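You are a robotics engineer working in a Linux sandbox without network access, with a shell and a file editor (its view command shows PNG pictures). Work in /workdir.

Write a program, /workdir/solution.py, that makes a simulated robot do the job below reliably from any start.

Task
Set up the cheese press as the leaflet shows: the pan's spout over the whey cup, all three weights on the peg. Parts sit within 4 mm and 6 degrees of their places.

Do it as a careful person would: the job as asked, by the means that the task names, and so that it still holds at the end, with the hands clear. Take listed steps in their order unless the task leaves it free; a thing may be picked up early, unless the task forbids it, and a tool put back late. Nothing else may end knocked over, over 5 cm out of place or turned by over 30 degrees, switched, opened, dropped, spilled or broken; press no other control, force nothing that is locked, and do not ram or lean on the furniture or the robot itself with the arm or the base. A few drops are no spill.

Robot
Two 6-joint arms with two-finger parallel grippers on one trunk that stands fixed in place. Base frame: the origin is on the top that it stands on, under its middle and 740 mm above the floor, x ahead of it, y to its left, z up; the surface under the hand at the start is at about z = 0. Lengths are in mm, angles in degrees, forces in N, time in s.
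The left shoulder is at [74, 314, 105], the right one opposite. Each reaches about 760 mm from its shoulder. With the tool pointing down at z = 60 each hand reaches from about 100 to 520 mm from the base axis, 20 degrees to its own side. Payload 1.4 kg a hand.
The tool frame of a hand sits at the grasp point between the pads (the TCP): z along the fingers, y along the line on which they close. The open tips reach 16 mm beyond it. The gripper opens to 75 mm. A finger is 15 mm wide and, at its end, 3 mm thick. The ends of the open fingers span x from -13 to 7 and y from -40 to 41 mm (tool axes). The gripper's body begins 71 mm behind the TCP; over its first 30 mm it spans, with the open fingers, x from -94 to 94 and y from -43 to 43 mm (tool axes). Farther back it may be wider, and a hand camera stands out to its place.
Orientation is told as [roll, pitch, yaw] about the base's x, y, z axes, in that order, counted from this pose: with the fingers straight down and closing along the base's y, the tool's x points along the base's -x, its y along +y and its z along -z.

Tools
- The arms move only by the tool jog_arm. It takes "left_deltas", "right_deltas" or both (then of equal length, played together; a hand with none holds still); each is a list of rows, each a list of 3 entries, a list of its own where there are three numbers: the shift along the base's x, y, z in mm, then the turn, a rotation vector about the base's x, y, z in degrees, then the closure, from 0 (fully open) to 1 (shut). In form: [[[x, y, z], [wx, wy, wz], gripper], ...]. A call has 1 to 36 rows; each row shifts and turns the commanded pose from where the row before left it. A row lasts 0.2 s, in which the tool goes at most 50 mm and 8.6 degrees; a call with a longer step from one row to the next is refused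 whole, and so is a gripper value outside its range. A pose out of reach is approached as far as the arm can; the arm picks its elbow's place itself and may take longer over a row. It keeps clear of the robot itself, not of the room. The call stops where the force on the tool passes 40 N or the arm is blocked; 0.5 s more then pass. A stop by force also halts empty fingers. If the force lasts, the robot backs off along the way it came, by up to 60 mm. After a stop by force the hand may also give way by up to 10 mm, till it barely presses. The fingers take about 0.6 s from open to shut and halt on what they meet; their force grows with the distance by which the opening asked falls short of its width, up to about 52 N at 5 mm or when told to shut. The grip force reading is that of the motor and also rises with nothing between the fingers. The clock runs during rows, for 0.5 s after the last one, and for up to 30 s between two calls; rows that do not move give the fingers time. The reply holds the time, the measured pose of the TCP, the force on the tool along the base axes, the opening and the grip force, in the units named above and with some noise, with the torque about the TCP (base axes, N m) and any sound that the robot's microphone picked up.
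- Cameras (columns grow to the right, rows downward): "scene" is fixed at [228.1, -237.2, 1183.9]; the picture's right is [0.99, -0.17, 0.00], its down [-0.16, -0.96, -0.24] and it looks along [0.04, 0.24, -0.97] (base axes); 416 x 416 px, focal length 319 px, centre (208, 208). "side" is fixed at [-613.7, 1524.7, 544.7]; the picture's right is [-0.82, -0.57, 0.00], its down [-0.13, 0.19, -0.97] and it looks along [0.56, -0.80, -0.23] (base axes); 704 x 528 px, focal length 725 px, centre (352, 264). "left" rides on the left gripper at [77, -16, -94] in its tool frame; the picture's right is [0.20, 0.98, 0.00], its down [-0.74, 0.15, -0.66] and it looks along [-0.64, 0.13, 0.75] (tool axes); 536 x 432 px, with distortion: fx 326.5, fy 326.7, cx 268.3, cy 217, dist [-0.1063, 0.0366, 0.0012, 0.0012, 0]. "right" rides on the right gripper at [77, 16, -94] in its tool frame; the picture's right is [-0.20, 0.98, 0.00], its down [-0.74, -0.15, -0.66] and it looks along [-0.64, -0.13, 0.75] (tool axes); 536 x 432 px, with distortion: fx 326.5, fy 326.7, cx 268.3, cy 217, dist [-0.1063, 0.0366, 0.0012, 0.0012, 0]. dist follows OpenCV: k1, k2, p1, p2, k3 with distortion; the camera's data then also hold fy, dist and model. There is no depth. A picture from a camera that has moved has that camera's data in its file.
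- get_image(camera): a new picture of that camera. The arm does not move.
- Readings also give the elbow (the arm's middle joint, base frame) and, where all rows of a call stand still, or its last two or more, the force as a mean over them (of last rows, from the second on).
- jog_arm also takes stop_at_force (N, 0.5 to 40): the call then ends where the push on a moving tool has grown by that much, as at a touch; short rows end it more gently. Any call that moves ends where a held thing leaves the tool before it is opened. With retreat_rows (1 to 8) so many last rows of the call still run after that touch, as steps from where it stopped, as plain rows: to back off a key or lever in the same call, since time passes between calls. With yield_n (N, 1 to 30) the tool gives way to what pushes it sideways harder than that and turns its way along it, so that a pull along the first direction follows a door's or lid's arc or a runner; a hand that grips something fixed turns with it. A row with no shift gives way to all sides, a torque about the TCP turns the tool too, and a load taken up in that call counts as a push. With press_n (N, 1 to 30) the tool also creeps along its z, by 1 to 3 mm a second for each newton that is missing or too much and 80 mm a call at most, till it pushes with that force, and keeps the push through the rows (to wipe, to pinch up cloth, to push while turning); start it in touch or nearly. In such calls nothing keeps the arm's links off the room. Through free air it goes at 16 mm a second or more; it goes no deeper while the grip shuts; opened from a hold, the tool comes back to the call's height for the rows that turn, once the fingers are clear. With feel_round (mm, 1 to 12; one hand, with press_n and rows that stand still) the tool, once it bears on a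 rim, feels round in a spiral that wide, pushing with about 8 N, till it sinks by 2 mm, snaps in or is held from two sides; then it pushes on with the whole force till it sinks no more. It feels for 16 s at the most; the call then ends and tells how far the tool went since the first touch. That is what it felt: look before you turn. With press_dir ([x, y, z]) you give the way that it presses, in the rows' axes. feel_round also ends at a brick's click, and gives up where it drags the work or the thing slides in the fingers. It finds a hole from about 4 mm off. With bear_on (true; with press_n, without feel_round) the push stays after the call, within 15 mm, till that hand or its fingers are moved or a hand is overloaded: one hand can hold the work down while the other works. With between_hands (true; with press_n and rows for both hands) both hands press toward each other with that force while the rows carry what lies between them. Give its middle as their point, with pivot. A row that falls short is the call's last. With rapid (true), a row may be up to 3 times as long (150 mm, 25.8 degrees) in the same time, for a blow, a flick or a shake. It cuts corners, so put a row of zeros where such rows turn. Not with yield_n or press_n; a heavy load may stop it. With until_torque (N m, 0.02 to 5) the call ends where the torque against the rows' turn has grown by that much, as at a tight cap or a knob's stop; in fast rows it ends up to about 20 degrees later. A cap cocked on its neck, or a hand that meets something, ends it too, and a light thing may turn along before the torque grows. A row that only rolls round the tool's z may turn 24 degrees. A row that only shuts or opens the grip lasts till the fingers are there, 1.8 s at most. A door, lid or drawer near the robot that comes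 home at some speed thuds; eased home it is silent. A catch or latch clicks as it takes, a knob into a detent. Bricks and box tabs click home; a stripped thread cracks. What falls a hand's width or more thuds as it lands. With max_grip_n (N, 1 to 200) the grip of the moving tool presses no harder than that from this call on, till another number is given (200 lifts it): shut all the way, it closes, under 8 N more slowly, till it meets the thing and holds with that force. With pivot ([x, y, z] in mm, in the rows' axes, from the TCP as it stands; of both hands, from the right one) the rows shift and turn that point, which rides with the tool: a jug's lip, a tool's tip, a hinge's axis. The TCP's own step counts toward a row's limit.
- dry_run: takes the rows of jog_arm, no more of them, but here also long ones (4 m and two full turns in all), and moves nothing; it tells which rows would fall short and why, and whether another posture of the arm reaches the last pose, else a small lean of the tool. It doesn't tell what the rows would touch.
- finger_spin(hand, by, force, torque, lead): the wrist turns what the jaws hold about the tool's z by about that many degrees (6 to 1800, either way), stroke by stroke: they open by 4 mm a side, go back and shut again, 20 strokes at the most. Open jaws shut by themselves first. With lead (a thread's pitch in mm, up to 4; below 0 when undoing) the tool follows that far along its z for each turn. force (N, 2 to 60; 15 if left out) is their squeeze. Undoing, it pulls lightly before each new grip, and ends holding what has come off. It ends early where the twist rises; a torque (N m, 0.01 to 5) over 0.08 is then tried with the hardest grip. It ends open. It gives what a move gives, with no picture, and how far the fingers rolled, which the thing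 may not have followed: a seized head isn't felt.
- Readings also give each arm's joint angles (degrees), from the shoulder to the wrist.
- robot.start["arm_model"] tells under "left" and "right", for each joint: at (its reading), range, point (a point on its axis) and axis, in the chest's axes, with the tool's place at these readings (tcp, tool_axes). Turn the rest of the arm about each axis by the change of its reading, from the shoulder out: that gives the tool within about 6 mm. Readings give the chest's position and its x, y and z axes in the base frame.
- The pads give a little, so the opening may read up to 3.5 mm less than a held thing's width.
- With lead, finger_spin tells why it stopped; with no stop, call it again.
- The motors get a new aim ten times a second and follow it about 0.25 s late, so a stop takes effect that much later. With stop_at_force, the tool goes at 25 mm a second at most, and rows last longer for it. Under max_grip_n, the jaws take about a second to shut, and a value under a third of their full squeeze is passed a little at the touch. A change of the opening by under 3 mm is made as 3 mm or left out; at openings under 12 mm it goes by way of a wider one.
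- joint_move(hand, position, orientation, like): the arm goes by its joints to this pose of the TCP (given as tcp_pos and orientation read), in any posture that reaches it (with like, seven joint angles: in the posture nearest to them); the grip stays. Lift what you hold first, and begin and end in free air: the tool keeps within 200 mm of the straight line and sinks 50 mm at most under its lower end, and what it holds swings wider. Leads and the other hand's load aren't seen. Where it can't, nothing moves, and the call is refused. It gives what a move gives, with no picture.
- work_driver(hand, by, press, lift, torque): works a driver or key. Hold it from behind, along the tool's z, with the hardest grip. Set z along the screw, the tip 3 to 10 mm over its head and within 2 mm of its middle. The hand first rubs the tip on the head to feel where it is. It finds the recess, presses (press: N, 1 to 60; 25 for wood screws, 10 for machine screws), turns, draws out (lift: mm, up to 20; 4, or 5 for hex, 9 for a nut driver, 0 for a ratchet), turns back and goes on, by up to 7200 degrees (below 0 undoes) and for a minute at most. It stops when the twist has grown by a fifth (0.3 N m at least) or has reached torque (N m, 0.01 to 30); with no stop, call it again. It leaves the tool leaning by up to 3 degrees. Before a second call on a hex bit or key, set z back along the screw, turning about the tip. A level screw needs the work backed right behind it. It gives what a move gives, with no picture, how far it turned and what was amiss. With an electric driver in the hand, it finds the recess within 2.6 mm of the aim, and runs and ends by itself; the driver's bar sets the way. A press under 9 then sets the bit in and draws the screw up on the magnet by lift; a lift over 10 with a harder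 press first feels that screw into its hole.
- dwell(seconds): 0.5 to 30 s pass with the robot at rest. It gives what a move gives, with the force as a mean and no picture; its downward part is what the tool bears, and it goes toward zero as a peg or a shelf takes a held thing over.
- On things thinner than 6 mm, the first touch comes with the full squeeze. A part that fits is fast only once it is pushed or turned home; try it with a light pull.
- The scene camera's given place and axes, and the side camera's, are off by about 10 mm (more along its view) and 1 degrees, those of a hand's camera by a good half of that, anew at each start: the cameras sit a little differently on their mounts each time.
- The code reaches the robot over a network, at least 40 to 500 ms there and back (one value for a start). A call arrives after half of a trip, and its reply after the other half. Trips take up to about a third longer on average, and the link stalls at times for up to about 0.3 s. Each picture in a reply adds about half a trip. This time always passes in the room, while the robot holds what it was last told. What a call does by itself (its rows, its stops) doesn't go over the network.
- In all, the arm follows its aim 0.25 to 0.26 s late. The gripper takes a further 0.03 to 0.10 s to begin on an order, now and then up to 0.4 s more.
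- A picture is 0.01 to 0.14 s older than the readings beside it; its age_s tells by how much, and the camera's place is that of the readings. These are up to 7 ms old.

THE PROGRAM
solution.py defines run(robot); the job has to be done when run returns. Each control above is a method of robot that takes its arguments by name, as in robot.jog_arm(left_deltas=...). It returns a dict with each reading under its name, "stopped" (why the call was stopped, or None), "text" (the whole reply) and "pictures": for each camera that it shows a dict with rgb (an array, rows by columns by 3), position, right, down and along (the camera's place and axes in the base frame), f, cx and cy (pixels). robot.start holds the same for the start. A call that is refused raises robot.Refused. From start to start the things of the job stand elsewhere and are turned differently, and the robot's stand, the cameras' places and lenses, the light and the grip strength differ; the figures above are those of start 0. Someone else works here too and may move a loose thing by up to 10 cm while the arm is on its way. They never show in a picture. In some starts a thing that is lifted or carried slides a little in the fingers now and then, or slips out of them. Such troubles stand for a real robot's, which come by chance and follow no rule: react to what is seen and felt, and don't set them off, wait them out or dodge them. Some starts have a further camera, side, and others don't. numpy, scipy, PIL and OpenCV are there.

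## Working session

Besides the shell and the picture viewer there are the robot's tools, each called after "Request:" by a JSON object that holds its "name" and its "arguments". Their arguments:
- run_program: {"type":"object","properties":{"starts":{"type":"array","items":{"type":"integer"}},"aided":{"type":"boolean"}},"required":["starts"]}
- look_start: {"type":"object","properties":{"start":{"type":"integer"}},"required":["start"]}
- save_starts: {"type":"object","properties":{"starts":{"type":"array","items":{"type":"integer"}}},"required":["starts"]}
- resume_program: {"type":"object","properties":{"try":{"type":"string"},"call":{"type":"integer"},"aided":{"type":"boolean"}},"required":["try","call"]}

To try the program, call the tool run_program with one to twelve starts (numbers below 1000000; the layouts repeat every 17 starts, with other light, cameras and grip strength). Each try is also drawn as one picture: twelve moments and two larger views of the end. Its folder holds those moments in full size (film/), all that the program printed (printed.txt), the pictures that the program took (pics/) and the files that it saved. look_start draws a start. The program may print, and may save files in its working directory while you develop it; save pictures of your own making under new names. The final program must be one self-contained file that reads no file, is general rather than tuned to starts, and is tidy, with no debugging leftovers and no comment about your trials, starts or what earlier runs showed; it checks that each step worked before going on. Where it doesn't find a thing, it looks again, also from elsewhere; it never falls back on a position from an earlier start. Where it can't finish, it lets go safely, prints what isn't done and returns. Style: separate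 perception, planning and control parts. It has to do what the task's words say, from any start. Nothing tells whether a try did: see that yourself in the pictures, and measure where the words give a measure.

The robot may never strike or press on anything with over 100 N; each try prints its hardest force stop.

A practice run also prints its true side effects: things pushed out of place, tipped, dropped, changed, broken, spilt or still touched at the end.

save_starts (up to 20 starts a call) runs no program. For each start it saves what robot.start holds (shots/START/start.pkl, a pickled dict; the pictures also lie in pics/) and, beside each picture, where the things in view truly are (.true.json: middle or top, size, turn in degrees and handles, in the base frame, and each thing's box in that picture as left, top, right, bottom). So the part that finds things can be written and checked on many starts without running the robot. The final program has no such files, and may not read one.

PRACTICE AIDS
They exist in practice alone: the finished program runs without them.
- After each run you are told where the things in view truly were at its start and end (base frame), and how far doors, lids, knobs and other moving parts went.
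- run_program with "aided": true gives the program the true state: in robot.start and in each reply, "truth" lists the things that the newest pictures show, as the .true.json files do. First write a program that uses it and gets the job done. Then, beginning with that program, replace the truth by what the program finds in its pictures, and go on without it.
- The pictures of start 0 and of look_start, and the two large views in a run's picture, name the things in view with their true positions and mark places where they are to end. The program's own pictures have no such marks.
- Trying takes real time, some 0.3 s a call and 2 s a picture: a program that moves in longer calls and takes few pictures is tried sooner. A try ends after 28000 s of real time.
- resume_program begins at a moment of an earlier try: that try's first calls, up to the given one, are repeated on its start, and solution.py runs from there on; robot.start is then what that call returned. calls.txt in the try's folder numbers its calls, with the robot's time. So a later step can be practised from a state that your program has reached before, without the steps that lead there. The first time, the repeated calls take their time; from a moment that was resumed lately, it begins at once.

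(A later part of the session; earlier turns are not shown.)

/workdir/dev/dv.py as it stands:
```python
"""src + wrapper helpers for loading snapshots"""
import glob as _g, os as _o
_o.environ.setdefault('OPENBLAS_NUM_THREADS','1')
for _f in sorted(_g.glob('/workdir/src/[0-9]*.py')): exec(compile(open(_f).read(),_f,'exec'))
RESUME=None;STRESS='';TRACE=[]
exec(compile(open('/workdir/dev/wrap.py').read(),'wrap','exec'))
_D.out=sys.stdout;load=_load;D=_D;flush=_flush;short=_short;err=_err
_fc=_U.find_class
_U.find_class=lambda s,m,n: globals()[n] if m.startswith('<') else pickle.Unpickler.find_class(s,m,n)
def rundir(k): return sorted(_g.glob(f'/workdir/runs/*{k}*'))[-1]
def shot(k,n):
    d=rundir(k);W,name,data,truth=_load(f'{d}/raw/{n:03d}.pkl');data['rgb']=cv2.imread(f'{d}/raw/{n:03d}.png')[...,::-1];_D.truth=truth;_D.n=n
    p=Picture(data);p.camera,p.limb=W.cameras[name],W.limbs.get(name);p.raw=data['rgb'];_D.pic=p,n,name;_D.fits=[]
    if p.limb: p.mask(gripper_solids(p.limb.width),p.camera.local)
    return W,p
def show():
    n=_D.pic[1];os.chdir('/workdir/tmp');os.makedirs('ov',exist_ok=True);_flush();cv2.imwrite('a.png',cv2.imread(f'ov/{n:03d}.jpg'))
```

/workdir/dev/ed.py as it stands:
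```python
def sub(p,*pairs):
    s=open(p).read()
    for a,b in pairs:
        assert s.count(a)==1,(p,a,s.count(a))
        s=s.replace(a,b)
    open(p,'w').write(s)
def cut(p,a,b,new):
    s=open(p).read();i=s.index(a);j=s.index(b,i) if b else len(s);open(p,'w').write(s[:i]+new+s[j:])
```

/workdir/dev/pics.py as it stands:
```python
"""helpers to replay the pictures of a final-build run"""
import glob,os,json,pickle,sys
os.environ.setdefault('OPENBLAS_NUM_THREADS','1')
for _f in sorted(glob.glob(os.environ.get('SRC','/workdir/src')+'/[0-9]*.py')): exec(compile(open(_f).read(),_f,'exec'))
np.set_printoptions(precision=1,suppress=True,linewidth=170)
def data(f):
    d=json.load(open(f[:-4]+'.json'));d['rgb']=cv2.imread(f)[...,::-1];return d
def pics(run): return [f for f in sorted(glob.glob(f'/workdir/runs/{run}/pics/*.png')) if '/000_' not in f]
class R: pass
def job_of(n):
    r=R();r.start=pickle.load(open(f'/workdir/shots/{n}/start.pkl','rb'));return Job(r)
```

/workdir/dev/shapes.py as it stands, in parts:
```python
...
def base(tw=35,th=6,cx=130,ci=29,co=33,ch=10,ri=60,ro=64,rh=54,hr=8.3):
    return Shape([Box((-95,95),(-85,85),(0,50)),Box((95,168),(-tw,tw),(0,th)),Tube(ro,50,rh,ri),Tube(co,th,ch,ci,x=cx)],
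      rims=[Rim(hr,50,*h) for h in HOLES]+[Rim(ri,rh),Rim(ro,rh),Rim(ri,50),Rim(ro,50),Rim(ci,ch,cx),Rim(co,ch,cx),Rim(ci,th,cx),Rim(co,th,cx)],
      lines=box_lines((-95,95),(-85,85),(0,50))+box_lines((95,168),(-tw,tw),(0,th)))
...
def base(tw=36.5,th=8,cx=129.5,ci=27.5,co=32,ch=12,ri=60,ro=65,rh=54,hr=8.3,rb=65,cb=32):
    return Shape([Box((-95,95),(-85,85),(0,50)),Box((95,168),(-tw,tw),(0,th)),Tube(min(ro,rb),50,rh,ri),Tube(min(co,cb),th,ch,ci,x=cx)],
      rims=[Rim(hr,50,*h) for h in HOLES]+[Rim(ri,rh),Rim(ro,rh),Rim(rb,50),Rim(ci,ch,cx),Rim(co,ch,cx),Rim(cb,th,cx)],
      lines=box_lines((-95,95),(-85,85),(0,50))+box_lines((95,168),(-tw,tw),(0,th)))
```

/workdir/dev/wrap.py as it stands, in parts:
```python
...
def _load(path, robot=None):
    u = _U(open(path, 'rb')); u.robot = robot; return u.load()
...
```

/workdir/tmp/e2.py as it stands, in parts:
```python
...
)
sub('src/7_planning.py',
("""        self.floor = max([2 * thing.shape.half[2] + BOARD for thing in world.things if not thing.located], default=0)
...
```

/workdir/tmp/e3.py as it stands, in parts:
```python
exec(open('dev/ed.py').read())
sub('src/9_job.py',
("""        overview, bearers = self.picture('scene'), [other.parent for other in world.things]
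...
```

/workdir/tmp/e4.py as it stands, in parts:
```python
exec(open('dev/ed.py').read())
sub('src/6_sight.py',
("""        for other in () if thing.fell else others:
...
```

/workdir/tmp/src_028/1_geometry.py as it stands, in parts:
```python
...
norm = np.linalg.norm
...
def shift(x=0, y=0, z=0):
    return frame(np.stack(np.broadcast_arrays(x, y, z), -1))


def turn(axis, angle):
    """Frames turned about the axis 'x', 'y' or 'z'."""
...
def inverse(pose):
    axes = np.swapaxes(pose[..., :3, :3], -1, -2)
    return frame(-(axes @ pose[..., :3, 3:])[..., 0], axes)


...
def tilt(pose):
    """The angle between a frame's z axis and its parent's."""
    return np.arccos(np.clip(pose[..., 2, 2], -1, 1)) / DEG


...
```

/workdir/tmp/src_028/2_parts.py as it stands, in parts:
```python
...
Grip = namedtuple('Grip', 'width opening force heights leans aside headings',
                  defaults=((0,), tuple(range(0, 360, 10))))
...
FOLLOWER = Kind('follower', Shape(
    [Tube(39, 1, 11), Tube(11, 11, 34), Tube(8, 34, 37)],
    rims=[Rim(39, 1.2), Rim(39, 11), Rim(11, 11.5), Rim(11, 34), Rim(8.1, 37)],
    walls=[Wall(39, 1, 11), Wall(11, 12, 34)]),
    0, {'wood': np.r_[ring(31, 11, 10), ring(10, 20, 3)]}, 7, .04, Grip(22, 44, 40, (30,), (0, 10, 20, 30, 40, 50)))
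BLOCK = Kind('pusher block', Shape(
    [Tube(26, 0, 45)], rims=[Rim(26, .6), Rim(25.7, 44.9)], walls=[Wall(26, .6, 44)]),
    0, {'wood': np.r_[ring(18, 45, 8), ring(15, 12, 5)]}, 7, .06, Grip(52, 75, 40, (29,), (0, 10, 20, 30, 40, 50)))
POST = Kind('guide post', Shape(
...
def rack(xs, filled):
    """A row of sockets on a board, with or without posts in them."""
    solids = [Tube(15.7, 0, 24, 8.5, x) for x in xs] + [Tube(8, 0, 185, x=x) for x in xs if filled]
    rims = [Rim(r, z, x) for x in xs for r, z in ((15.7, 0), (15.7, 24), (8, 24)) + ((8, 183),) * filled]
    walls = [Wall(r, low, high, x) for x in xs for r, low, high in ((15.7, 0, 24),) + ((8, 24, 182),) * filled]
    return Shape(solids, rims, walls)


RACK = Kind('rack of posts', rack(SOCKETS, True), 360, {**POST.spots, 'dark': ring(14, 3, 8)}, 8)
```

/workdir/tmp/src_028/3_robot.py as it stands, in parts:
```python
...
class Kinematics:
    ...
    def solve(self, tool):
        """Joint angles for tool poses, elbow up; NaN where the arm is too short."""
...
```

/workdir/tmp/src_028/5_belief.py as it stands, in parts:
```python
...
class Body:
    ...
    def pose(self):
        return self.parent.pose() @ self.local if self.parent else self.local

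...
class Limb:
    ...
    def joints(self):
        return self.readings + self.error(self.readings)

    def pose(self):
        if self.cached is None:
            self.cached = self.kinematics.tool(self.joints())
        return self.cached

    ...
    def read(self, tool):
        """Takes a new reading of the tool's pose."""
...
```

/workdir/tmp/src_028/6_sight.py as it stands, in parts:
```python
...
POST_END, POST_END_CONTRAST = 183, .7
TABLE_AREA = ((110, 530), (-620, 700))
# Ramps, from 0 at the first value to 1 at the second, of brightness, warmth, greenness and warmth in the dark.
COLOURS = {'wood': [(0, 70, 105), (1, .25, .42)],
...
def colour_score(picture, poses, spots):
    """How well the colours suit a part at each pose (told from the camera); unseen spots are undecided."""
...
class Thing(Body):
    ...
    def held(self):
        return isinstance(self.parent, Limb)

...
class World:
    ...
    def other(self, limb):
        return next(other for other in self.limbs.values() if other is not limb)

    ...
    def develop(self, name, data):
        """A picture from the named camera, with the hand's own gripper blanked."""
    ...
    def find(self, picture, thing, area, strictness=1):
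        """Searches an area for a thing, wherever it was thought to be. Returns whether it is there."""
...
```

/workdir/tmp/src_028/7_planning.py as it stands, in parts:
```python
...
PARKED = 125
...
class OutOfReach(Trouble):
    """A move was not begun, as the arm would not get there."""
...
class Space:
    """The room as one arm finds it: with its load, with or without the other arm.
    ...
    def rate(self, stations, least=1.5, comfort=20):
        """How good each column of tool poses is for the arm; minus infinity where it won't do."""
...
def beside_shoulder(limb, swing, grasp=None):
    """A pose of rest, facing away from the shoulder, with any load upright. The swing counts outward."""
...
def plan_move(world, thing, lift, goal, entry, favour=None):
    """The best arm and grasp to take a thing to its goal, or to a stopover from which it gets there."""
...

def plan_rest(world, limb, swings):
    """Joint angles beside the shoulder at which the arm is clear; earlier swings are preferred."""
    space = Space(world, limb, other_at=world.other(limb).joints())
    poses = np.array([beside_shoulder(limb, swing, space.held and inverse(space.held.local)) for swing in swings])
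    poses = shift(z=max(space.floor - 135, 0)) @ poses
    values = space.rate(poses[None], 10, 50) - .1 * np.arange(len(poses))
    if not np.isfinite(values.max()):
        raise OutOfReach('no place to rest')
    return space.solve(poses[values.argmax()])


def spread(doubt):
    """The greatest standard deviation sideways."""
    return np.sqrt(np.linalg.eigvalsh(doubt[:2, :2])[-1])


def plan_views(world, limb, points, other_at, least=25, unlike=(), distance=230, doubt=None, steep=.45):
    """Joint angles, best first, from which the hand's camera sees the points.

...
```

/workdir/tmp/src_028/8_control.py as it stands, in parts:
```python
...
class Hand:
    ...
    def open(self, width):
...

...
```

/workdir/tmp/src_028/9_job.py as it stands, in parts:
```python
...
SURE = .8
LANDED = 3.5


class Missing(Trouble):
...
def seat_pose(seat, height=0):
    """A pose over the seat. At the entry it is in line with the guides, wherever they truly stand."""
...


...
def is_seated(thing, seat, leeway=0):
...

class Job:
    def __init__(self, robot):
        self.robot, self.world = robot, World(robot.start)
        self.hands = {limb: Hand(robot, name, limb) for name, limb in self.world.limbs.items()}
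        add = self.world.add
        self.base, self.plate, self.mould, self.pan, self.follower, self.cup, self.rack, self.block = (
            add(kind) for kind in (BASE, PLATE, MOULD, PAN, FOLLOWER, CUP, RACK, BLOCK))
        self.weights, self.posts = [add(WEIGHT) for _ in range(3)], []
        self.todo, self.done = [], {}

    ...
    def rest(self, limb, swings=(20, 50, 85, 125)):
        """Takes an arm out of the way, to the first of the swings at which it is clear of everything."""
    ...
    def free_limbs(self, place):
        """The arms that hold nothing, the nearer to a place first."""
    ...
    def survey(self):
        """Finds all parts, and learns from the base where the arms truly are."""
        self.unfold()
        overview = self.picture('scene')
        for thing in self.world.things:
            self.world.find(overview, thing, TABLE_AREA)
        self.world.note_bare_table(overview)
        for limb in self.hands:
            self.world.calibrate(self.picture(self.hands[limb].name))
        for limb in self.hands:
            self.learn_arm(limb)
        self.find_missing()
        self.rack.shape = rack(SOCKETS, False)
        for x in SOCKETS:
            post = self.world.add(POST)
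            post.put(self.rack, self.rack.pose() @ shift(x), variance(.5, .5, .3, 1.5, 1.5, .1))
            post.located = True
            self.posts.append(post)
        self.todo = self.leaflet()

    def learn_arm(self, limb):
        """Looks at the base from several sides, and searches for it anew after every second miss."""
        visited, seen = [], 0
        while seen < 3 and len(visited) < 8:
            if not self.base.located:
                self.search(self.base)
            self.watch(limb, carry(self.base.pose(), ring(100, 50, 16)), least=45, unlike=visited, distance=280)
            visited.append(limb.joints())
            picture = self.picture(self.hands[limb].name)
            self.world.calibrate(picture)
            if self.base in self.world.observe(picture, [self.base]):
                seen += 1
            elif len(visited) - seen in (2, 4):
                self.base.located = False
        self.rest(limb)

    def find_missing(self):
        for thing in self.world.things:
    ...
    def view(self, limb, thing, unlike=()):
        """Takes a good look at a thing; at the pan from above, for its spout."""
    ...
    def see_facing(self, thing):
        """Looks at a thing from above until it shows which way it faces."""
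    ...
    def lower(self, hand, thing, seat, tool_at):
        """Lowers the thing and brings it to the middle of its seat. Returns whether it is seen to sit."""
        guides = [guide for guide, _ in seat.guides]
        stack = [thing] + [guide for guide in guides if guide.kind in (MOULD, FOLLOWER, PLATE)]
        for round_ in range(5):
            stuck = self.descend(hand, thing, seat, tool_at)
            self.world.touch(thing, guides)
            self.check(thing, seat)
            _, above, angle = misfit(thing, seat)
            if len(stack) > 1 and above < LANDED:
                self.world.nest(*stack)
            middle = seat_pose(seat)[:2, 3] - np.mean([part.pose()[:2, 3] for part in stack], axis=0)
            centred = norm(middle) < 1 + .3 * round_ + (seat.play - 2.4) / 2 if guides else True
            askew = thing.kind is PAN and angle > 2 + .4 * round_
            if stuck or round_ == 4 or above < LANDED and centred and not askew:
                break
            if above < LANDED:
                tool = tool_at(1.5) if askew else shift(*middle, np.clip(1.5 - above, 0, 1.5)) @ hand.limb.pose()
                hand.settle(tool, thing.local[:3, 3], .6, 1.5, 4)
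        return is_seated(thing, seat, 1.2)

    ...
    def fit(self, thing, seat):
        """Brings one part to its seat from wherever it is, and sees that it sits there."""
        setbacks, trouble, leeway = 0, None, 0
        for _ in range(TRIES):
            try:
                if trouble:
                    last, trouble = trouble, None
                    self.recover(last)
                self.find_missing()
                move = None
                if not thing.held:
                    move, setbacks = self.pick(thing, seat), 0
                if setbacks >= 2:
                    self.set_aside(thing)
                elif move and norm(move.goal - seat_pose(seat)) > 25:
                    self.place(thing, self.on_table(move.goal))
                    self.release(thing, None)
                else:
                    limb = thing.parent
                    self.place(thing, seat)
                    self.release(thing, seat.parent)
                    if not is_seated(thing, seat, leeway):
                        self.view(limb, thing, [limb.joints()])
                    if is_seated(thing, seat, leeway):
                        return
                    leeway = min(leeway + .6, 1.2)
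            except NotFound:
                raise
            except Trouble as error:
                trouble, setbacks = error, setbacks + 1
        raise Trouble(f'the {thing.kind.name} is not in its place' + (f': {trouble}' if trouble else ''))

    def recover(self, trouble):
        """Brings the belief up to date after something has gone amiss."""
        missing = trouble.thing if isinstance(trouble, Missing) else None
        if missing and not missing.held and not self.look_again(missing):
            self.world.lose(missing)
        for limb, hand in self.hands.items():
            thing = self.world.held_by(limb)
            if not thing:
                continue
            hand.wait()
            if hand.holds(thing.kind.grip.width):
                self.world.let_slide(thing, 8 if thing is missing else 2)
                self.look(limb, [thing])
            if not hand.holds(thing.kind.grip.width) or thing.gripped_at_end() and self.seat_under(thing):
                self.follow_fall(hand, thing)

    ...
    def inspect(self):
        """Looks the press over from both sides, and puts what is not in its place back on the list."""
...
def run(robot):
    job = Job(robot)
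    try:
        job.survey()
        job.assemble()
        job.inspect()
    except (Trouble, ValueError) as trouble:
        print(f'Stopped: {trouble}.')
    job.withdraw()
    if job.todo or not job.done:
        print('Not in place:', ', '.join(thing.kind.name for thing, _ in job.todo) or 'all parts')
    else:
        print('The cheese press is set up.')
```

```bash
cd /workdir && python3 - <<'E'
import glob,cv2,numpy as np,os
d='runs/029_start1059/pics/'
sel=sorted(glob.glob(d+'*.png'))[-12:]
ims=[]
for f in sel:
    im=cv2.resize(cv2.imread(f),(400,330));cv2.putText(im,os.path.basename(f)[:-4],(5,22),0,.7,(0,255,255),2);ims.append(im)
cv2.imwrite('tmp/a.png',np.vstack([np.hstack(ims[k:k+4]) for k in range(0,12,4)]))
E
tail -32 runs/029_start1059/calls.txt | tr '\n' ';'; cat dev/wrap.py
```

```text
309 491.9 s get_image;310 493.0 s dry_run;311 494.4 s jog_arm;312 494.8 s dry_run;313 496.1 s jog_arm;314 496.6 s dry_run;315 497.9 s jog_arm;316 498.4 s get_image;317 499.5 s get_image;318 500.7 s dry_run;319 502.0 s jog_arm;320 502.4 s dry_run;321 503.7 s jog_arm;322 504.1 s dry_run;323 505.5 s jog_arm;324 505.9 s get_image;325 507.1 s get_image;326 508.3 s dry_run;327 509.7 s jog_arm;328 511.2 s jog_arm;329 511.6 s dry_run;330 514.0 s jog_arm;331 514.4 s get_image;332 515.5 s get_image;333 517.3 s dry_run;334 521.0 s jog_arm;335 522.6 s jog_arm;336 523.0 s get_image;337 525.6 s dry_run;338 528.5 s jog_arm;339 529.0 s dry_run;340 533.1 s jog_arm;

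# ---- dev wrapper (never part of the final program) ----
import os, sys, time, pickle, traceback, json, io
np.set_printoptions(precision=1, suppress=True, linewidth=200)
cv2.setNumThreads(1)
_NAMES = {'cheese press base': BASE, 'guide post': POST, 'whey cup': CUP, 'drip pan': PAN, 'filled cheese mould': MOULD,
          'round follower': FOLLOWER, 'pusher block': BLOCK, 'pressing plate': PLATE, 'iron weight': WEIGHT}
_KINDS = [BASE, CUP, PAN, MOULD, FOLLOWER, BLOCK, POST, PLATE, WEIGHT, RACK]
class _D: n = 0; t = 0; truth = None; fits = []; out = None; job = None; pic = None; picn = 0
def _log(*a):
    print(*a, file=_D.out, flush=True)
def _short(t): return t.kind.name.split()[-1][:3]
class _Robot:
    def __init__(s, r): s._r = r; s.Refused = r.Refused; s.start = r.start
    def __getattr__(s, name):
        f = getattr(s._r, name)
        def call(*a, **k):
            if name == 'get_image': _flush()
            rep = f(*a, **k); _D.n += 1; _D.t = rep.get('time_s', _D.t)
            _D.truth = rep.pop('truth', None) or (None if name == 'get_image' else _D.truth)
            _D.last = rep if name not in ('get_image', 'dry_run') else getattr(_D, 'last', rep)
            if name == 'dry_run':
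                if 'fall short' in rep['text']: _log(f'  #{_D.n} ! ' + rep['text'][:200])
            elif name != 'get_image':
                extra = [l for l in rep['text'].split('\n') if l and not l.startswith(('left_', 'right_', 'chest', 'time_s', 'truth')) and 'joints allow' not in l and 'stops so far' not in l and not l.startswith('stopped in row')]
                if extra or rep['stopped']: _log(f'  #{_D.n} ! {rep["stopped"]} {extra}'[:400])
            return rep
        return call
def _true(t):
    k = _NAMES[t['name']]; off = {'cheese press base': 36.5, 'drip pan': 26.5}.get(t['name'], 0)
    return frame(t['centre']) @ turn('z', t['yaw']) @ shift(-off, 0, -t['size'][2] / 2)
def _err(thing):
    c = [t for t in _D.truth or [] if _NAMES.get(t['name']) is thing.kind]
    if not c: return ''
    off = {BASE.name: 36.5, PAN.name: 26.5}.get(thing.kind.name, 0)
    mid = lambda t: carry(thing.pose(), np.array([(off, 0, t['size'][2] / 2)]))[0] - t['centre']
    t = min(c, key=lambda t: norm(mid(t))); e = mid(t)
    return f"[{e[0]:.0f},{e[1]:.0f},{e[2]:.0f}|{tilt(thing.pose()):.0f}/{t['tilt']:.0f}]"
def _flush():
    if _D.pic is None: return
    p, n, name = _D.pic; S = 1.5
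    im = cv2.resize(np.ascontiguousarray(p.raw[..., ::-1]), None, fx=S, fy=S, interpolation=cv2.INTER_CUBIC)
    for t, T, good in _D.fits:
        P, D = t.visible(T)
        if not len(P): continue
        u, nn, _ = t.linearise(T, P, D); o, c = p.nearest_edges(u, nn, 1.5); w = c / (1 + (o / .9) ** 4)
        for a, b in zip(u, w):
            c = ((a + .5) * S - .5) * 16
            cv2.circle(im, (int(c[0]), int(c[1])), 14, ((0, 255, 0) if good else (255, 255, 0)) if b > .35 else (0, 0, 255), -1, cv2.LINE_AA, 4)
    cv2.putText(im, f'{n} {name}', (4, 22), 0, .8, (0, 255, 255), 2)
    cv2.imwrite(f'ov/{n:03d}.jpg', im, [1, 88]); _D.fits = []; _D.pic = None
def _patch(cls, name):
    def deco(f):
        o = getattr(cls, name); setattr(cls, name, lambda s, *a, **k: f(o, s, *a, **k))
    return deco
@_patch(World, 'develop')
def _(o, s, name, data):
    p = o(s, name, data); p.raw = np.asarray(data['rgb']); _D.pic = p, _D.n, name
    cv2.imwrite(f'raw/{_D.n:03d}.png', p.raw[..., ::-1]); _snap(f'raw/{_D.n:03d}.pkl', (s, name, {k: v for k, v in data.items() if k != 'rgb'}, _D.truth))
    return p
@_patch(World, 'try_fit')
def _(o, s, picture, thing, *a):
    f = o(s, picture, thing, *a); e = inverse(picture.camera.pose()) @ thing.pose()
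    if a and _D.tried and not outdoes(f, _D.tried[1], 30 * (thing.kind is BASE)): return f
    _D.wide = f'W{_D.tried[1].quality * 100:.0f}>' if a and _D.tried else ''
    _D.tried = (thing, f, norm((f.pose - e)[:3, 3]), s.tracker(picture, thing)); return f
@_patch(World, 'measure')
def _(o, s, picture, thing, *a, **k):
    _D.tried = None; g = o(s, picture, thing, *a, **k)
    if _D.tried:
        _, f, d, t = _D.tried; _D.fits.append((t, f.pose, g))
        _D.words.append((thing, f"{'' if g else '~'}{_short(thing)}{_D.wide}{f.quality * 100:.0f}/{f.points}d{d:.0f}"))
    return g
_D.words = []
@_patch(World, 'observe')
def _(o, s, picture, *a, **k):
    _D.words = []; r = o(s, picture, *a, **k)
    _log(f'  #{_D.n} see {_D.pic[2][0] if _D.pic else "?"}:', ' '.join(w + _err(t) for t, w in _D.words)); return r
@_patch(World, 'find')
def _(o, s, picture, thing, *a, **k):
    r = o(s, picture, thing, *a, **k)
    _log(f'  #{_D.n} find {_short(thing)} {bool(r)} {thing.pose()[:3, 3]} {_err(thing)}')
    if r: _D.fits.append((s.tracker(picture, thing), inverse(picture.camera.pose()) @ thing.pose(), True))
    return r
@_patch(World, 'doubt_between')
def _(o, s, *a):
    r = o(s, *a); _log(f'  doubt {spread(r):.2f} z{r[2, 2] ** .5:.2f}'); return r
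@_patch(World, 'find_spout')
def _(o, s, picture, pan):
    b = bearing(pan.pose()[:3, 0]); k, pan.facing_known = pan.facing_known, False; o(s, picture, pan)
    tr = [t['yaw'] for t in _D.truth or [] if t['name'] == 'drip pan']
    _log(f'  spout {pan.facing_known} {b:.1f}>{bearing(pan.pose()[:3, 0]):.1f} {tr}'); pan.facing_known |= k
@_patch(World, 'calibrate')
def _(o, s, picture):
    if picture.limb.calibrated: return
    r = o(s, picture); _log(f'  #{_D.n} calibrate {picture.limb.calibrated}', to_twist(inverse(picture.limb.told_mount) @ picture.camera.local)); return r
@_patch(Hand, 'follow')
def _(o, s, path, pace, *a, **k):
    before = s.limb.pose()
    try: o(s, path, pace, *a, **k)
    finally:
        T = s.kinematics.tool(path[-1]); m = s.limb.pose()
        _log(f"  #{_D.n} t{_D.t:.0f} mv {s.name[0]} v{pace.shift} n{len(path)} d{norm((T - before)[:3, 3]):.0f} to{T[:3, 3].round().astype(int)} off{(m - T)[:3, 3]} {norm(to_twist(inverse(T) @ m)[3:]):.1f}deg F{np.round(_D.last[s.name + '_ft_force']).astype(int)} ")
_D.sends = []
@_patch(Hand, 'send')
def _(o, s, commands, **k):
    e = dict(h=s.name, n=_D.n, t0=_D.t, c0=s.command.copy(), q0=s.limb.readings.copy(), cs=np.array(commands), load=s.limb.load, bias=s.bias.copy(), fr=s.friction.copy(), who=[f.name for f in traceback.extract_stack()])
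    o(s, commands, **k); e.update(q=s.limb.readings.copy(), t=_D.t, F=_D.last[s.name + '_ft_force'], M=_D.last[s.name + '_ft_torque']); _D.sends.append(e)
for _n in ('open', 'shut'):
    @_patch(Hand, _n)
    def _(o, s, *a, _n=_n, **k):
        r = o(s, *a, **k); _log(f"  #{_D.n} {_n} {s.name[0]} {a} -> w{s.limb.width} f{_D.last[s.name + '_finger_force']}"); return r
_D.hit = set()
def _stress(what, thing):
    """STRESS: e.g. drop.pos:.5,move.all:.2"""
    if (what, id(thing)) in _D.hit: return False
    _D.hit.add((what, id(thing)))
    p = dict(x.split(':') for x in STRESS.split(',') if x)
    return _D.rng.random() < float(p.get(f'{what}.{_short(thing)}', p.get(what + '.all', 0)))
@_patch(Job, 'expect')
def _(o, s, limb, thing):
    if thing.held and STRESS and _stress('drop', thing):
        h = s.hands[limb]; _log('STRESS drop', _short(thing)); h.open(min(75, thing.kind.grip.width + 14)); h.wait()
        if thing.kind is not CUP: h.shut(30)
        else: limb.width = 0; h.wait = lambda: h.__dict__.pop('wait')
        if not h.holds(thing.kind.grip.width): raise Stopped('injected slip')
    return o(s, limb, thing)
Thing.in_doubt = Thing.fell = False
@_patch(Job, 'place')
def _(o, s, thing, seat):
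    if STRESS and s.done and seat.parent is s.base and 'late' not in _D.hit and _stress('late', thing):
        _D.hit.add('late'); v = ring(_D.rng.uniform(40, 80), 0, 12)[_D.rng.integers(12)]; v[0] = -abs(v[0]); _log('STRESS late base', _short(thing), v)
        s.base.local = shift(*v) @ s.base.local @ turn('z', _D.rng.uniform(-15, 15))
    return o(s, thing, seat)
@_patch(Job, 'line_up')
def _(o, s, hand, thing, *a):
    if STRESS and s.done and _stress('ghost', thing): _log('STRESS ghost base', _short(thing)); raise Missing(s.base)
    return o(s, hand, thing, *a)
@_patch(Job, 'pick')
def _(o, s, thing, seat):
    for t in (thing, s.base):
        if STRESS and not t.parent and _stress('move', t) and (t is thing or not s.done):
            v = ring(_D.rng.uniform(25, 70), 0, 12)[_D.rng.integers(12)]; _log('STRESS move', _short(t), v)
            t.local = shift(*v) @ t.local @ turn('z', _D.rng.uniform(-25, 25))
    return o(s, thing, seat)
for _n in TRACE:
    @_patch(Job, _n)
    def _(o, s, *a, _n=_n, **k):
        if _n == 'see_facing' and a[0].facing_known: return
        _log(f"{_n} {' '.join(_short(x) if isinstance(x, Thing) else s.hands[x].name for x in a if isinstance(x, (Thing, Limb)))} #{_D.n} t{_D.t:.0f}")
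        if _n == 'fit': _snap(f'snap/{_D.n}.pkl', s)
        try: r = o(s, *a, **k)
        except Trouble as e:
            if not hasattr(e, 'told'): e.told = 1; _log(f'TROUBLE in {_n}: {e!r} @{[f.name for f in traceback.extract_tb(e.__traceback__) if f.name[0] not in "_<"]}')
            raise
        if isinstance(r, (bool, np.bool_)) and not r: _log(f'  {_n} -> {r}')
        if _n in ('lower', 'fit'): _log(f'  {_n} misfit', np.array(misfit(*a[-3 if _n == 'lower' else 0:][:2])))
        if isinstance(r, Move): _log(f'  move {s.hands[r.limb].name} goal {r.goal[:3, 3]} value {r.value:.2f} lean {180 - tilt(r.grasp):.0f} grasp {r.grasp[:3, 3]} held {(inverse(a[0].local))[:3, 3]}')
        return r
class _P(pickle.Pickler):
    def persistent_id(s, x):
        if isinstance(x, _Robot): return 'robot'
        if isinstance(x, Kind): return ('kind', x.name)
        if isinstance(x, Shape):
            for k in _KINDS:
                if x is k.shape: return ('shape', k.name)
        if isinstance(x, type) and globals().get(x.__name__) is x: return ('class', x.__name__)
        if isinstance(x, Trouble): return ('class', 'Trouble')
class _U(pickle.Unpickler):
    def persistent_load(s, p):
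        if p == 'robot': return s.robot
        if p[0] == 'class': return globals()[p[1]]
        k = next(k for k in _KINDS if k.name == p[1]); return k if p[0] == 'kind' else k.shape
def _snap(path, x):
    with open(path, 'wb') as f: _P(f).dump(x)
def _load(path, robot=None):
    u = _U(open(path, 'rb')); u.robot = robot; return u.load()
_run = run
def run(robot):
    _D.out = open('out.txt', 'w'); t0 = time.time()
    for d in ('ov', 'raw', 'snap'): os.makedirs(d, exist_ok=True)
    _D.rng = np.random.default_rng(int(np.asarray(robot.start['pictures'][next(iter(robot.start['pictures']))]['rgb']).sum()) if robot.start.get('pictures') else 0)
    r = _Robot(robot); _D.last = robot.start; _D.truth = robot.start.pop('truth', None)
    try:
        if RESUME:
            _D.n = int(RESUME.split('/')[-1][:-4]); job = _load(RESUME, r); Job.survey = lambda s: None
            Job.__init__ = lambda s, robot: s.__dict__.update(job.__dict__) or [setattr(h, 'robot', robot) for h in s.hands.values()] and None
        _run(r)
    except Exception as e:
        _log(traceback.format_exc() if not isinstance(e, Trouble) else 'GAVE UP'); print('EXC', repr(e)[:100])
    try:
        _flush(); tr = robot.get_image(camera='scene').get('truth')
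        b = _true(next(t for t in tr if t['name'] == 'cheese press base')); w = []
        for t in tr:
            k = _NAMES.get(t['name'])
            if k in (None, BASE): continue
            T = inverse(b) @ _true(t); xy = T[:2, 3] - (CUP_SEAT * (k is CUP), 0)
            w.append(f"{k.name.split()[-1][:3]}{min(norm(xy - h) for h in (HOLES if k is POST else [0])):.1f}z{T[2, 3]:.0f}" + (f"y{(bearing(T[:3, 0]) + k.period / 2) % k.period - k.period / 2:.0f}" if k.period else '') + (f"t{t['tilt']:.0f}" if t['tilt'] > .5 else ''))
        _log('final', *w)
    except Exception: pass
    pickle.dump(_D.sends, open('sends.pkl', 'wb'))
    _flush(); _log(f'end #{_D.n} t{_D.t:.0f} real{time.time() - t0:.0f} cpu{time.process_time():.0f}')
```

View /workdir/tmp/a.png

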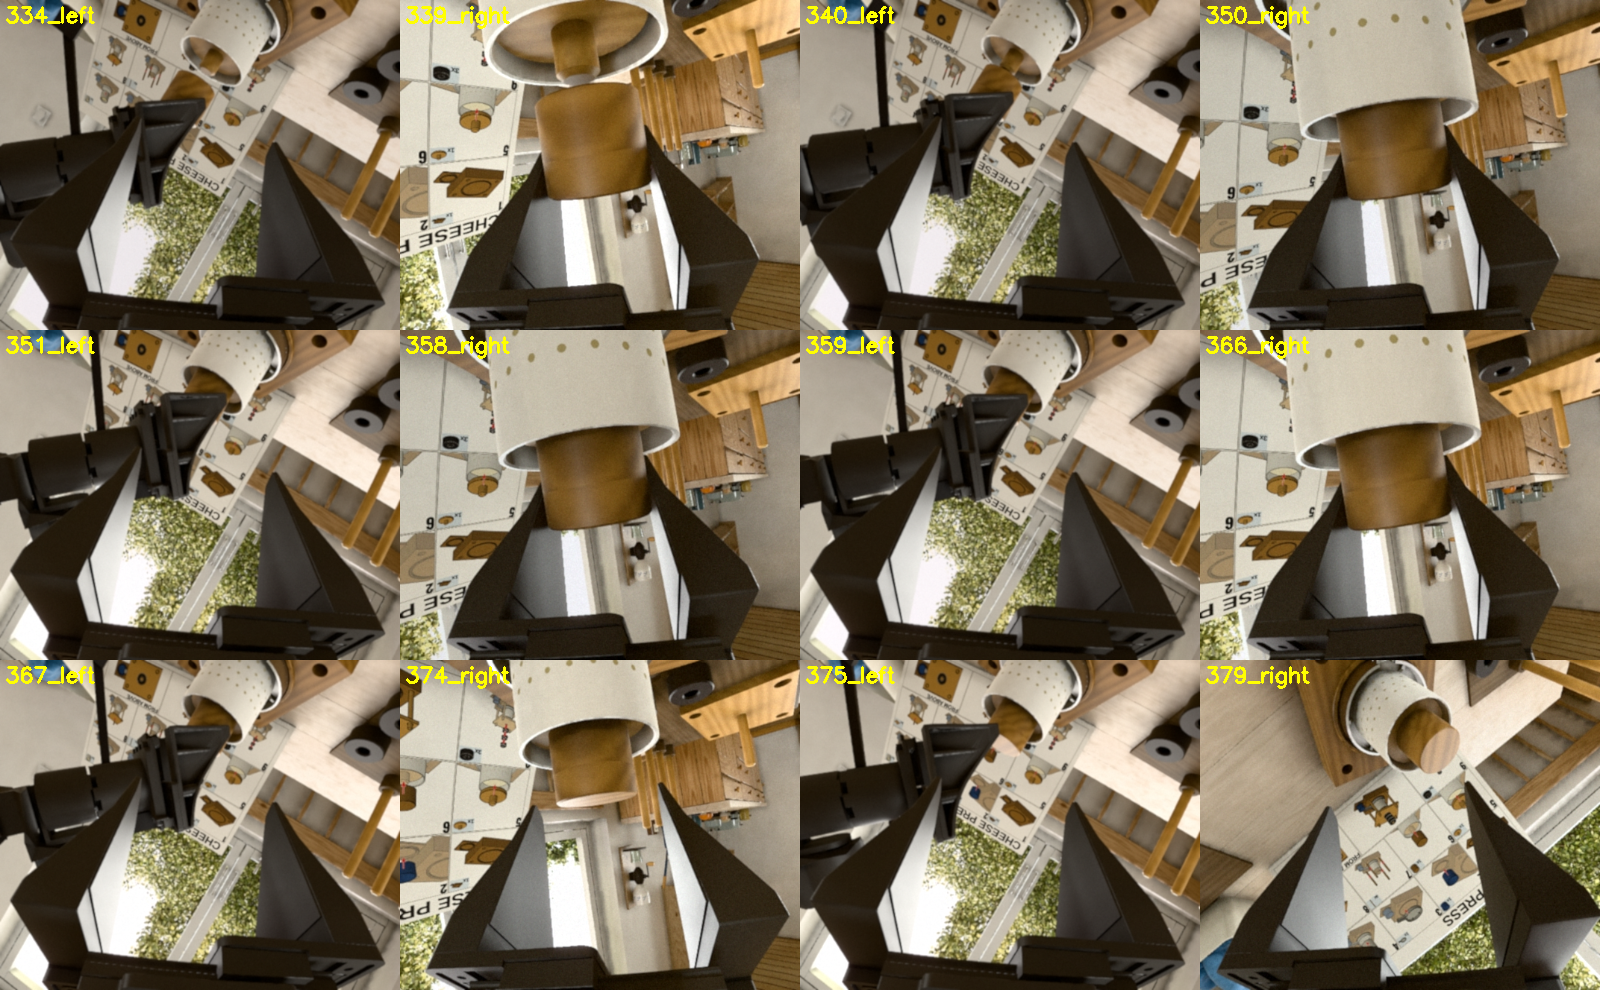

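```bash
cd /workdir && nproc && cat > dev/nudge.py <<'E'
"""nudge.py batches... : can each freshly seated part be gripped again?"""
exec(open('/workdir/dev/dv.py').read())
_log=lambda *a:None
from multiprocessing import Pool
from collections import defaultdict
KINDS=os.environ.get('K','cup pan mou fol blo pos pla wei')
def one(f):
    J=_load(f)
    if not J.done: return
    thing,seat=list(J.done.items())[-1]
    if short(thing) not in KINDS: return
    r=np.random.default_rng(int(f.split('/')[-1][:-4]));v=r.normal(size=2);v*=3/norm(v)
    thing.local=thing.local@shift(*v,r.normal()*.7);t=time.time()
    try:
        m=plan_move(J.world,thing,0,seat_pose(seat),seat.entry);res=('direct' if norm(m.goal-seat_pose(seat))<25 else 'relay',round(m.value,1))
    except Trouble: res=('none',0)
    return short(thing),f.split('/')[-3][-4:],res
fs=[f for k in sys.argv[1:] for f in sorted(_g.glob(f'/workdir/runs/{k}_start*/snap/*.pkl'))]
out=defaultdict(list)
for r in Pool(4).map(one,fs,1):
    if r: out[r[0]].append(r[1:])
for k,v in out.items():
    print(k,len(v),{w:sum(x[1][0]==w for x in v) for w in('direct','relay','none')},'values',np.percentile([x[1][1] for x in v if x[1][0]=='direct'] or [0],(0,50,100)),[x[0] for x in v if x[1][0]!='direct'][:14])
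E
time python3 dev/nudge.py 024 027
```

```text
2
Still running in the background as job /tmp/bash_jobs.1000/8c561eef173e (pid 14579).
```

```bash
cat /tmp/bash_jobs.1000/8c561eef173e/std{out,err}
```

```text
2
pan 14 {'direct': 14, 'relay': 0, 'none': 0} values [1.  1.1 1.2] []
mou 14 {'direct': 14, 'relay': 0, 'none': 0} values [1.9 1.9 1.9] []
fol 14 {'direct': 14, 'relay': 0, 'none': 0} values [1.5 1.6 1.7] []
blo 14 {'direct': 13, 'relay': 0, 'none': 1} values [0.2 0.3 0.5] ['t243']
pos 56 {'direct': 56, 'relay': 0, 'none': 0} values [1.8 1.9 1.9] []
pla 14 {'direct': 14, 'relay': 0, 'none': 0} values [1.8 1.8 1.8] []
wei 28 {'direct': 28, 'relay': 0, 'none': 0} values [0.7 1.1 1.5] []
cup 14 {'direct': 14, 'relay': 0, 'none': 0} values [1.1 1.5 1.7] []

real	10m47.724s
user	21m14.765s
sys	0m4.670s
```

```bash
cd /workdir && cat > tmp/t.py <<'E'
exec(open('/workdir/dev/pics.py').read())
J=job_of(1060);W=J.world;fs=pics('029_start1060')
ov=W.develop('scene',data(fs[0]))
of=W.try_fit
def tf(p,t,*a):
    s=t.pose()[:3,3].copy();f=of(p,t,*a)
    if t.kind in(FOLLOWER,RACK,BLOCK): print('  ',t.kind.name,s,(p.camera.pose()@f.pose)[:3,3],'q%.2f'%f.quality,f.points,'col %.2f'%colour_score(p,f.pose,t.kind.spots))
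    return f
W.try_fit=tf
for t in W.things: W.find(ov,t,TABLE_AREA)
L=W.limbs['left']
for rise,lean in((0,0),(0,15),(58,0),(58,15),(58,25),(90,30)):
    P=np.array([beside_shoulder(L,s) for s in (20,85,125)]);P=shift(z=rise)@P@turn('y',-lean)
    print(rise,lean,L.kinematics.solve(P)[:,1:4].round().tolist(),(180-tilt(P)).round())
print(len(glob.glob('shots/*/start.pkl')))
im=cv2.imread(fs[0]);cv2.imwrite('tmp/a.png',cv2.resize(im[150:300,240:390],None,fx=6,fy=6,interpolation=cv2.INTER_CUBIC))
E
python3 tmp/t.py; ls dev
```

```text
   follower [ 470. -372.    7.] [ 470. -372.    7.] q0.00 5 col 1.00
   follower [ 470. -472.    7.] [ 466.  -470.1    5.4] q0.31 81 col 0.65
   follower [430. 576.   7.] [414.  574.2   4.8] q0.51 41 col 0.89
   follower [442. 448.   7.] [418.4 433.1  -0.7] q0.43 50 col 0.72
   follower [474. 536.   7.] [467.3 579.   19.3] q0.25 74 col 0.69
   follower [438. 500.   7.] [418.  463.1  -5.4] q0.22 30 col 0.96
   rack of posts [310. 392.   8.] [306.2 384.4   6.5] q0.21 127 col 0.90
   rack of posts [474. 388.   8.] [447.4 382.7   3. ] q0.23 127 col 0.87
   rack of posts [470. 372.   8.] [451.1 368.6   5.1] q0.20 125 col 0.90
   rack of posts [346. 392.   8.] [311.5 380.5   3. ] q0.20 123 col 0.87
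   rack of posts [458. 360.   8.] [456.8 356.6   7.1] q0.15 124 col 0.94
   rack of posts [366. 384.   8.] [386.  382.5   9. ] q0.23 122 col 0.85
   pusher block [ 474. -460.    7.] [ 474.2 -458.6    6.8] q0.84 39 col 1.00
   pusher block [ 462. -384.    7.] [ 462. -384.    7.] q0.00 6 col 1.00
   pusher block [ 470. -360.    7.] [ 470. -360.    7.] q0.00 0 col 1.00
   pusher block [ 450. -372.    7.] [ 450. -372.    7.] q0.00 0 col 1.00
   pusher block [ 454. -356.    7.] [ 454. -356.    7.] q0.00 0 col 1.00
   pusher block [ 482. -372.    7.] [ 482. -372.    7.] q0.00 0 col 1.00
0 0 [[-23.0, 102.0, 75.0], [-13.0, 97.0, 75.0], [2.0, 84.0, 78.0]] [25. 21. 15.]
0 15 [[-37.0, 114.0, 62.0], [-27.0, 110.0, 61.0], [-12.0, 100.0, 62.0]] [40. 36. 30.]
58 0 [[-16.0, 83.0, 88.0], [-7.0, 77.0, 89.0], [8.0, 63.0, 94.0]] [25. 21. 15.]
58 15 [[-30.0, 97.0, 73.0], [-22.0, 93.0, 73.0], [-7.0, 82.0, 75.0]] [40. 36. 30.]
58 25 [[-39.0, 106.0, 63.0], [-31.0, 103.0, 62.0], [-17.0, 94.0, 63.0]] [50. 46. 40.]
90 30 [[-39.0, 101.0, 64.0], [-32.0, 98.0, 63.0], [-18.0, 89.0, 64.0]] [55. 51. 45.]
19
__pycache__
basefit.py
build.py
chain.py
collect.py
colours.py
colstat.py
drift.py
dry.py
dv.py
ed.py
ex.py
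findtest.py
fing.py
fing2.py
fit0.py
fric.py
furn.py
hist.py
jumps.py
kfit.py
kfit2.py
kin.py
lib.py
lint.py
mont.py
nudge.py
ov.py
pics.py
platebias.py
qual.py
relerr.py
rep.sh
replay.py
routecmp.py
score.py
selfc.py
shapefit.py
shapes.py
spout.py
stackbias.py
stacktrace.py
surveytest.py
trace.py
weibias.py
wide.py
wrap.py
```

View /workdir/tmp/a.png

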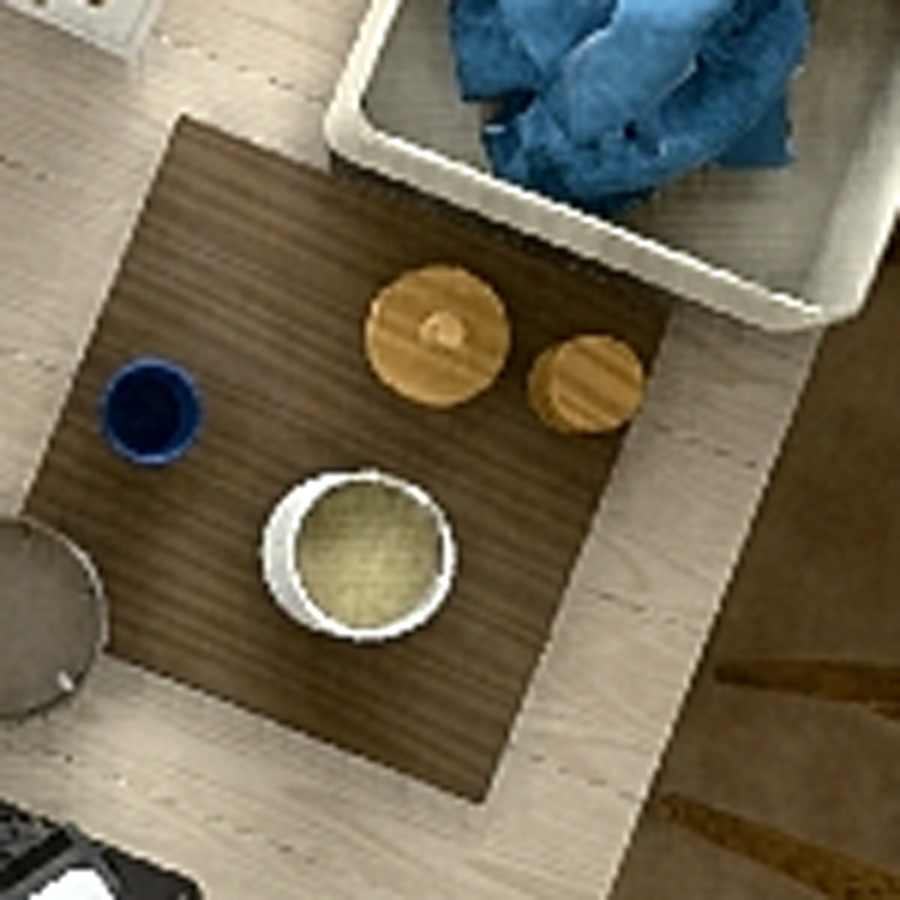

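```bash
cd /workdir && cat dev/surveytest.py; python3 - <<'E'
import sys
sys.path.insert(0,'dev')
from ed import sub,cut
sub('src/2_parts.py',("Grip(52, 75, 40, (29,)","Grip(52, 68, 40, (29,)"))
cut('src/7_planning.py','def plan_rest(','def spread(','''def plan_rest(world, limb, swings):
    """Joint angles beside the shoulder at which the arm is clear; earlier swings are preferred.

    The hand rises with the floor, and an empty one leans forward if its wrist is near the stop.
    """
    space = Space(world, limb, other_at=world.other(limb).joints())
    poses = np.array([beside_shoulder(limb, swing, space.held and inverse(space.held.local)) for swing in swings])
    if space.held:
        poses = shift(z=max(space.floor - 80, 0)) @ poses
    else:
        poses = shift(z=max(space.floor - 135, 0)) @ np.concatenate([poses, poses @ turn('y', -20)])
    values = space.rate(poses[None], 10, 50) - .1 * np.arange(len(poses))
    if not np.isfinite(values.max()):
        raise OutOfReach('no place to rest')
    return space.solve(poses[values.argmax()])


''')
sub('src/6_sight.py',("TABLE_AREA = ((110, 530), (-620, 700))\n","TABLE_AREA = np.array([(110, 530), (-620, 700)])\nSCENE_ERROR = 50\n"))
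sub('src/9_job.py',
("self.world.find(overview, thing, TABLE_AREA)","self.world.find(overview, thing, TABLE_AREA + (-SCENE_ERROR, SCENE_ERROR))"),
("""            self.learn_arm(limb)
        self.find_missing()
        self.rack.shape""","""            persist(self.learn_arm, limb)
        persist(self.find_missing)
        self.rack.shape"""),
("""class Job:
""",'''def persist(step, *arguments):
    """Takes a step, and twice more if an arm was held up."""
    for _ in range(2):
        with suppress(Stopped, OutOfReach):
            return step(*arguments)
    return step(*arguments)


class Job:
'''),
("""                self.base.located = False
        self.rest(limb)
""","""                self.base.located = False
        with suppress(OutOfReach):
            self.rest(limb)
"""),
("""        for limb in self.hands:
            self.rest(limb, (PARKED, 85, 50))
""","""        for limb in self.hands:
            with suppress(OutOfReach):
                self.rest(limb, (PARKED, 85, 50))
"""),
("""                if trouble:
                    last, trouble = trouble, None
                    self.recover(last)
                self.find_missing()
                move = None
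""","""                last, trouble, move = trouble, None, None
                if last:
                    self.recover(last)
                self.find_missing()
                if last and not (thing.held or isinstance(last, Missing)):
                    if self.sits(self.free_limbs(thing.pose()[:2, 3])[0], thing, seat, LEEWAY):
                        return
"""),
("""                    if not is_seated(thing, seat, leeway):
                        self.view(limb, thing, [limb.joints()])
                    if is_seated(thing, seat, leeway):
                        return
                    leeway = min(leeway + .6, 1.2)
""","""                    if is_seated(thing, seat, leeway) or self.sits(limb, thing, seat, leeway):
                        return
                    leeway = min(leeway + LEEWAY / 2, LEEWAY)
"""),
("""    def recover(self, trouble):
""",'''    def sits(self, limb, thing, seat, leeway):
        """Whether a thing is in its seat, as seen from a new side."""
        self.view(limb, thing, [limb.joints()])
        self.see_facing(thing)
        return is_seated(thing, seat, leeway)

    def recover(self, trouble):
'''),
("return is_seated(thing, seat, 1.2)","return is_seated(thing, seat, LEEWAY)"),
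("LANDED = 3.5\n","LANDED = 3.5\nLEEWAY = 1.2\n"),
("        job.inspect()\n","        persist(job.inspect)\n"),
)
E
python3 dev/build.py final && python3 dev/lint.py
```

```text
"""surveytest.py part parts : first scene picture of each run, finds vs truth"""
exec(open('/workdir/dev/dv.py').read())
import re
_log=lambda *a:None
a,b=map(int,sys.argv[1:3])
for d in [d for d in sorted(_g.glob('/workdir/runs/0[12]*_start*')) if d.split('/')[-1][:3] in('017','018','019','021','022','023')][a::b]:
    ns=sorted(int(f.split('/')[-1][:-4]) for f in _g.glob(d+'/raw/*.pkl'))
    W,p=shot(d[-12:],ns[0]);w=[];E=[]
    for t in W.things:
        t.__dict__.setdefault('last_place',None);t.__dict__.setdefault('fell',False);t.__dict__.setdefault('refuted',[])
        ok=W.find(p,t,TABLE_AREA);e=_err(t)
        if not ok: w.append('NO '+_short(t));continue
        if e: E.append((_short(t),np.array(re.findall(r'-?\d+',e)[:2],float)))
    m=np.median([e for _,e in E],0)
    w+=[f'{k}{e-m}' for k,e in E if norm(e-m)>16]
    if w: print(d[-12:],*w,flush=True)
2310 lines
unused def run
[(1714, 'def open(self, width):'), (1906, 'self.hands[limb].open(OPENING)'), (2304, "print(f'Stopped: {trouble}.')"), (2307, "print('Not in place:', ', '.join(thing.kind.name for thing, _ in job.t"), (2309, "print('The cheese press is set up.')")]
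```

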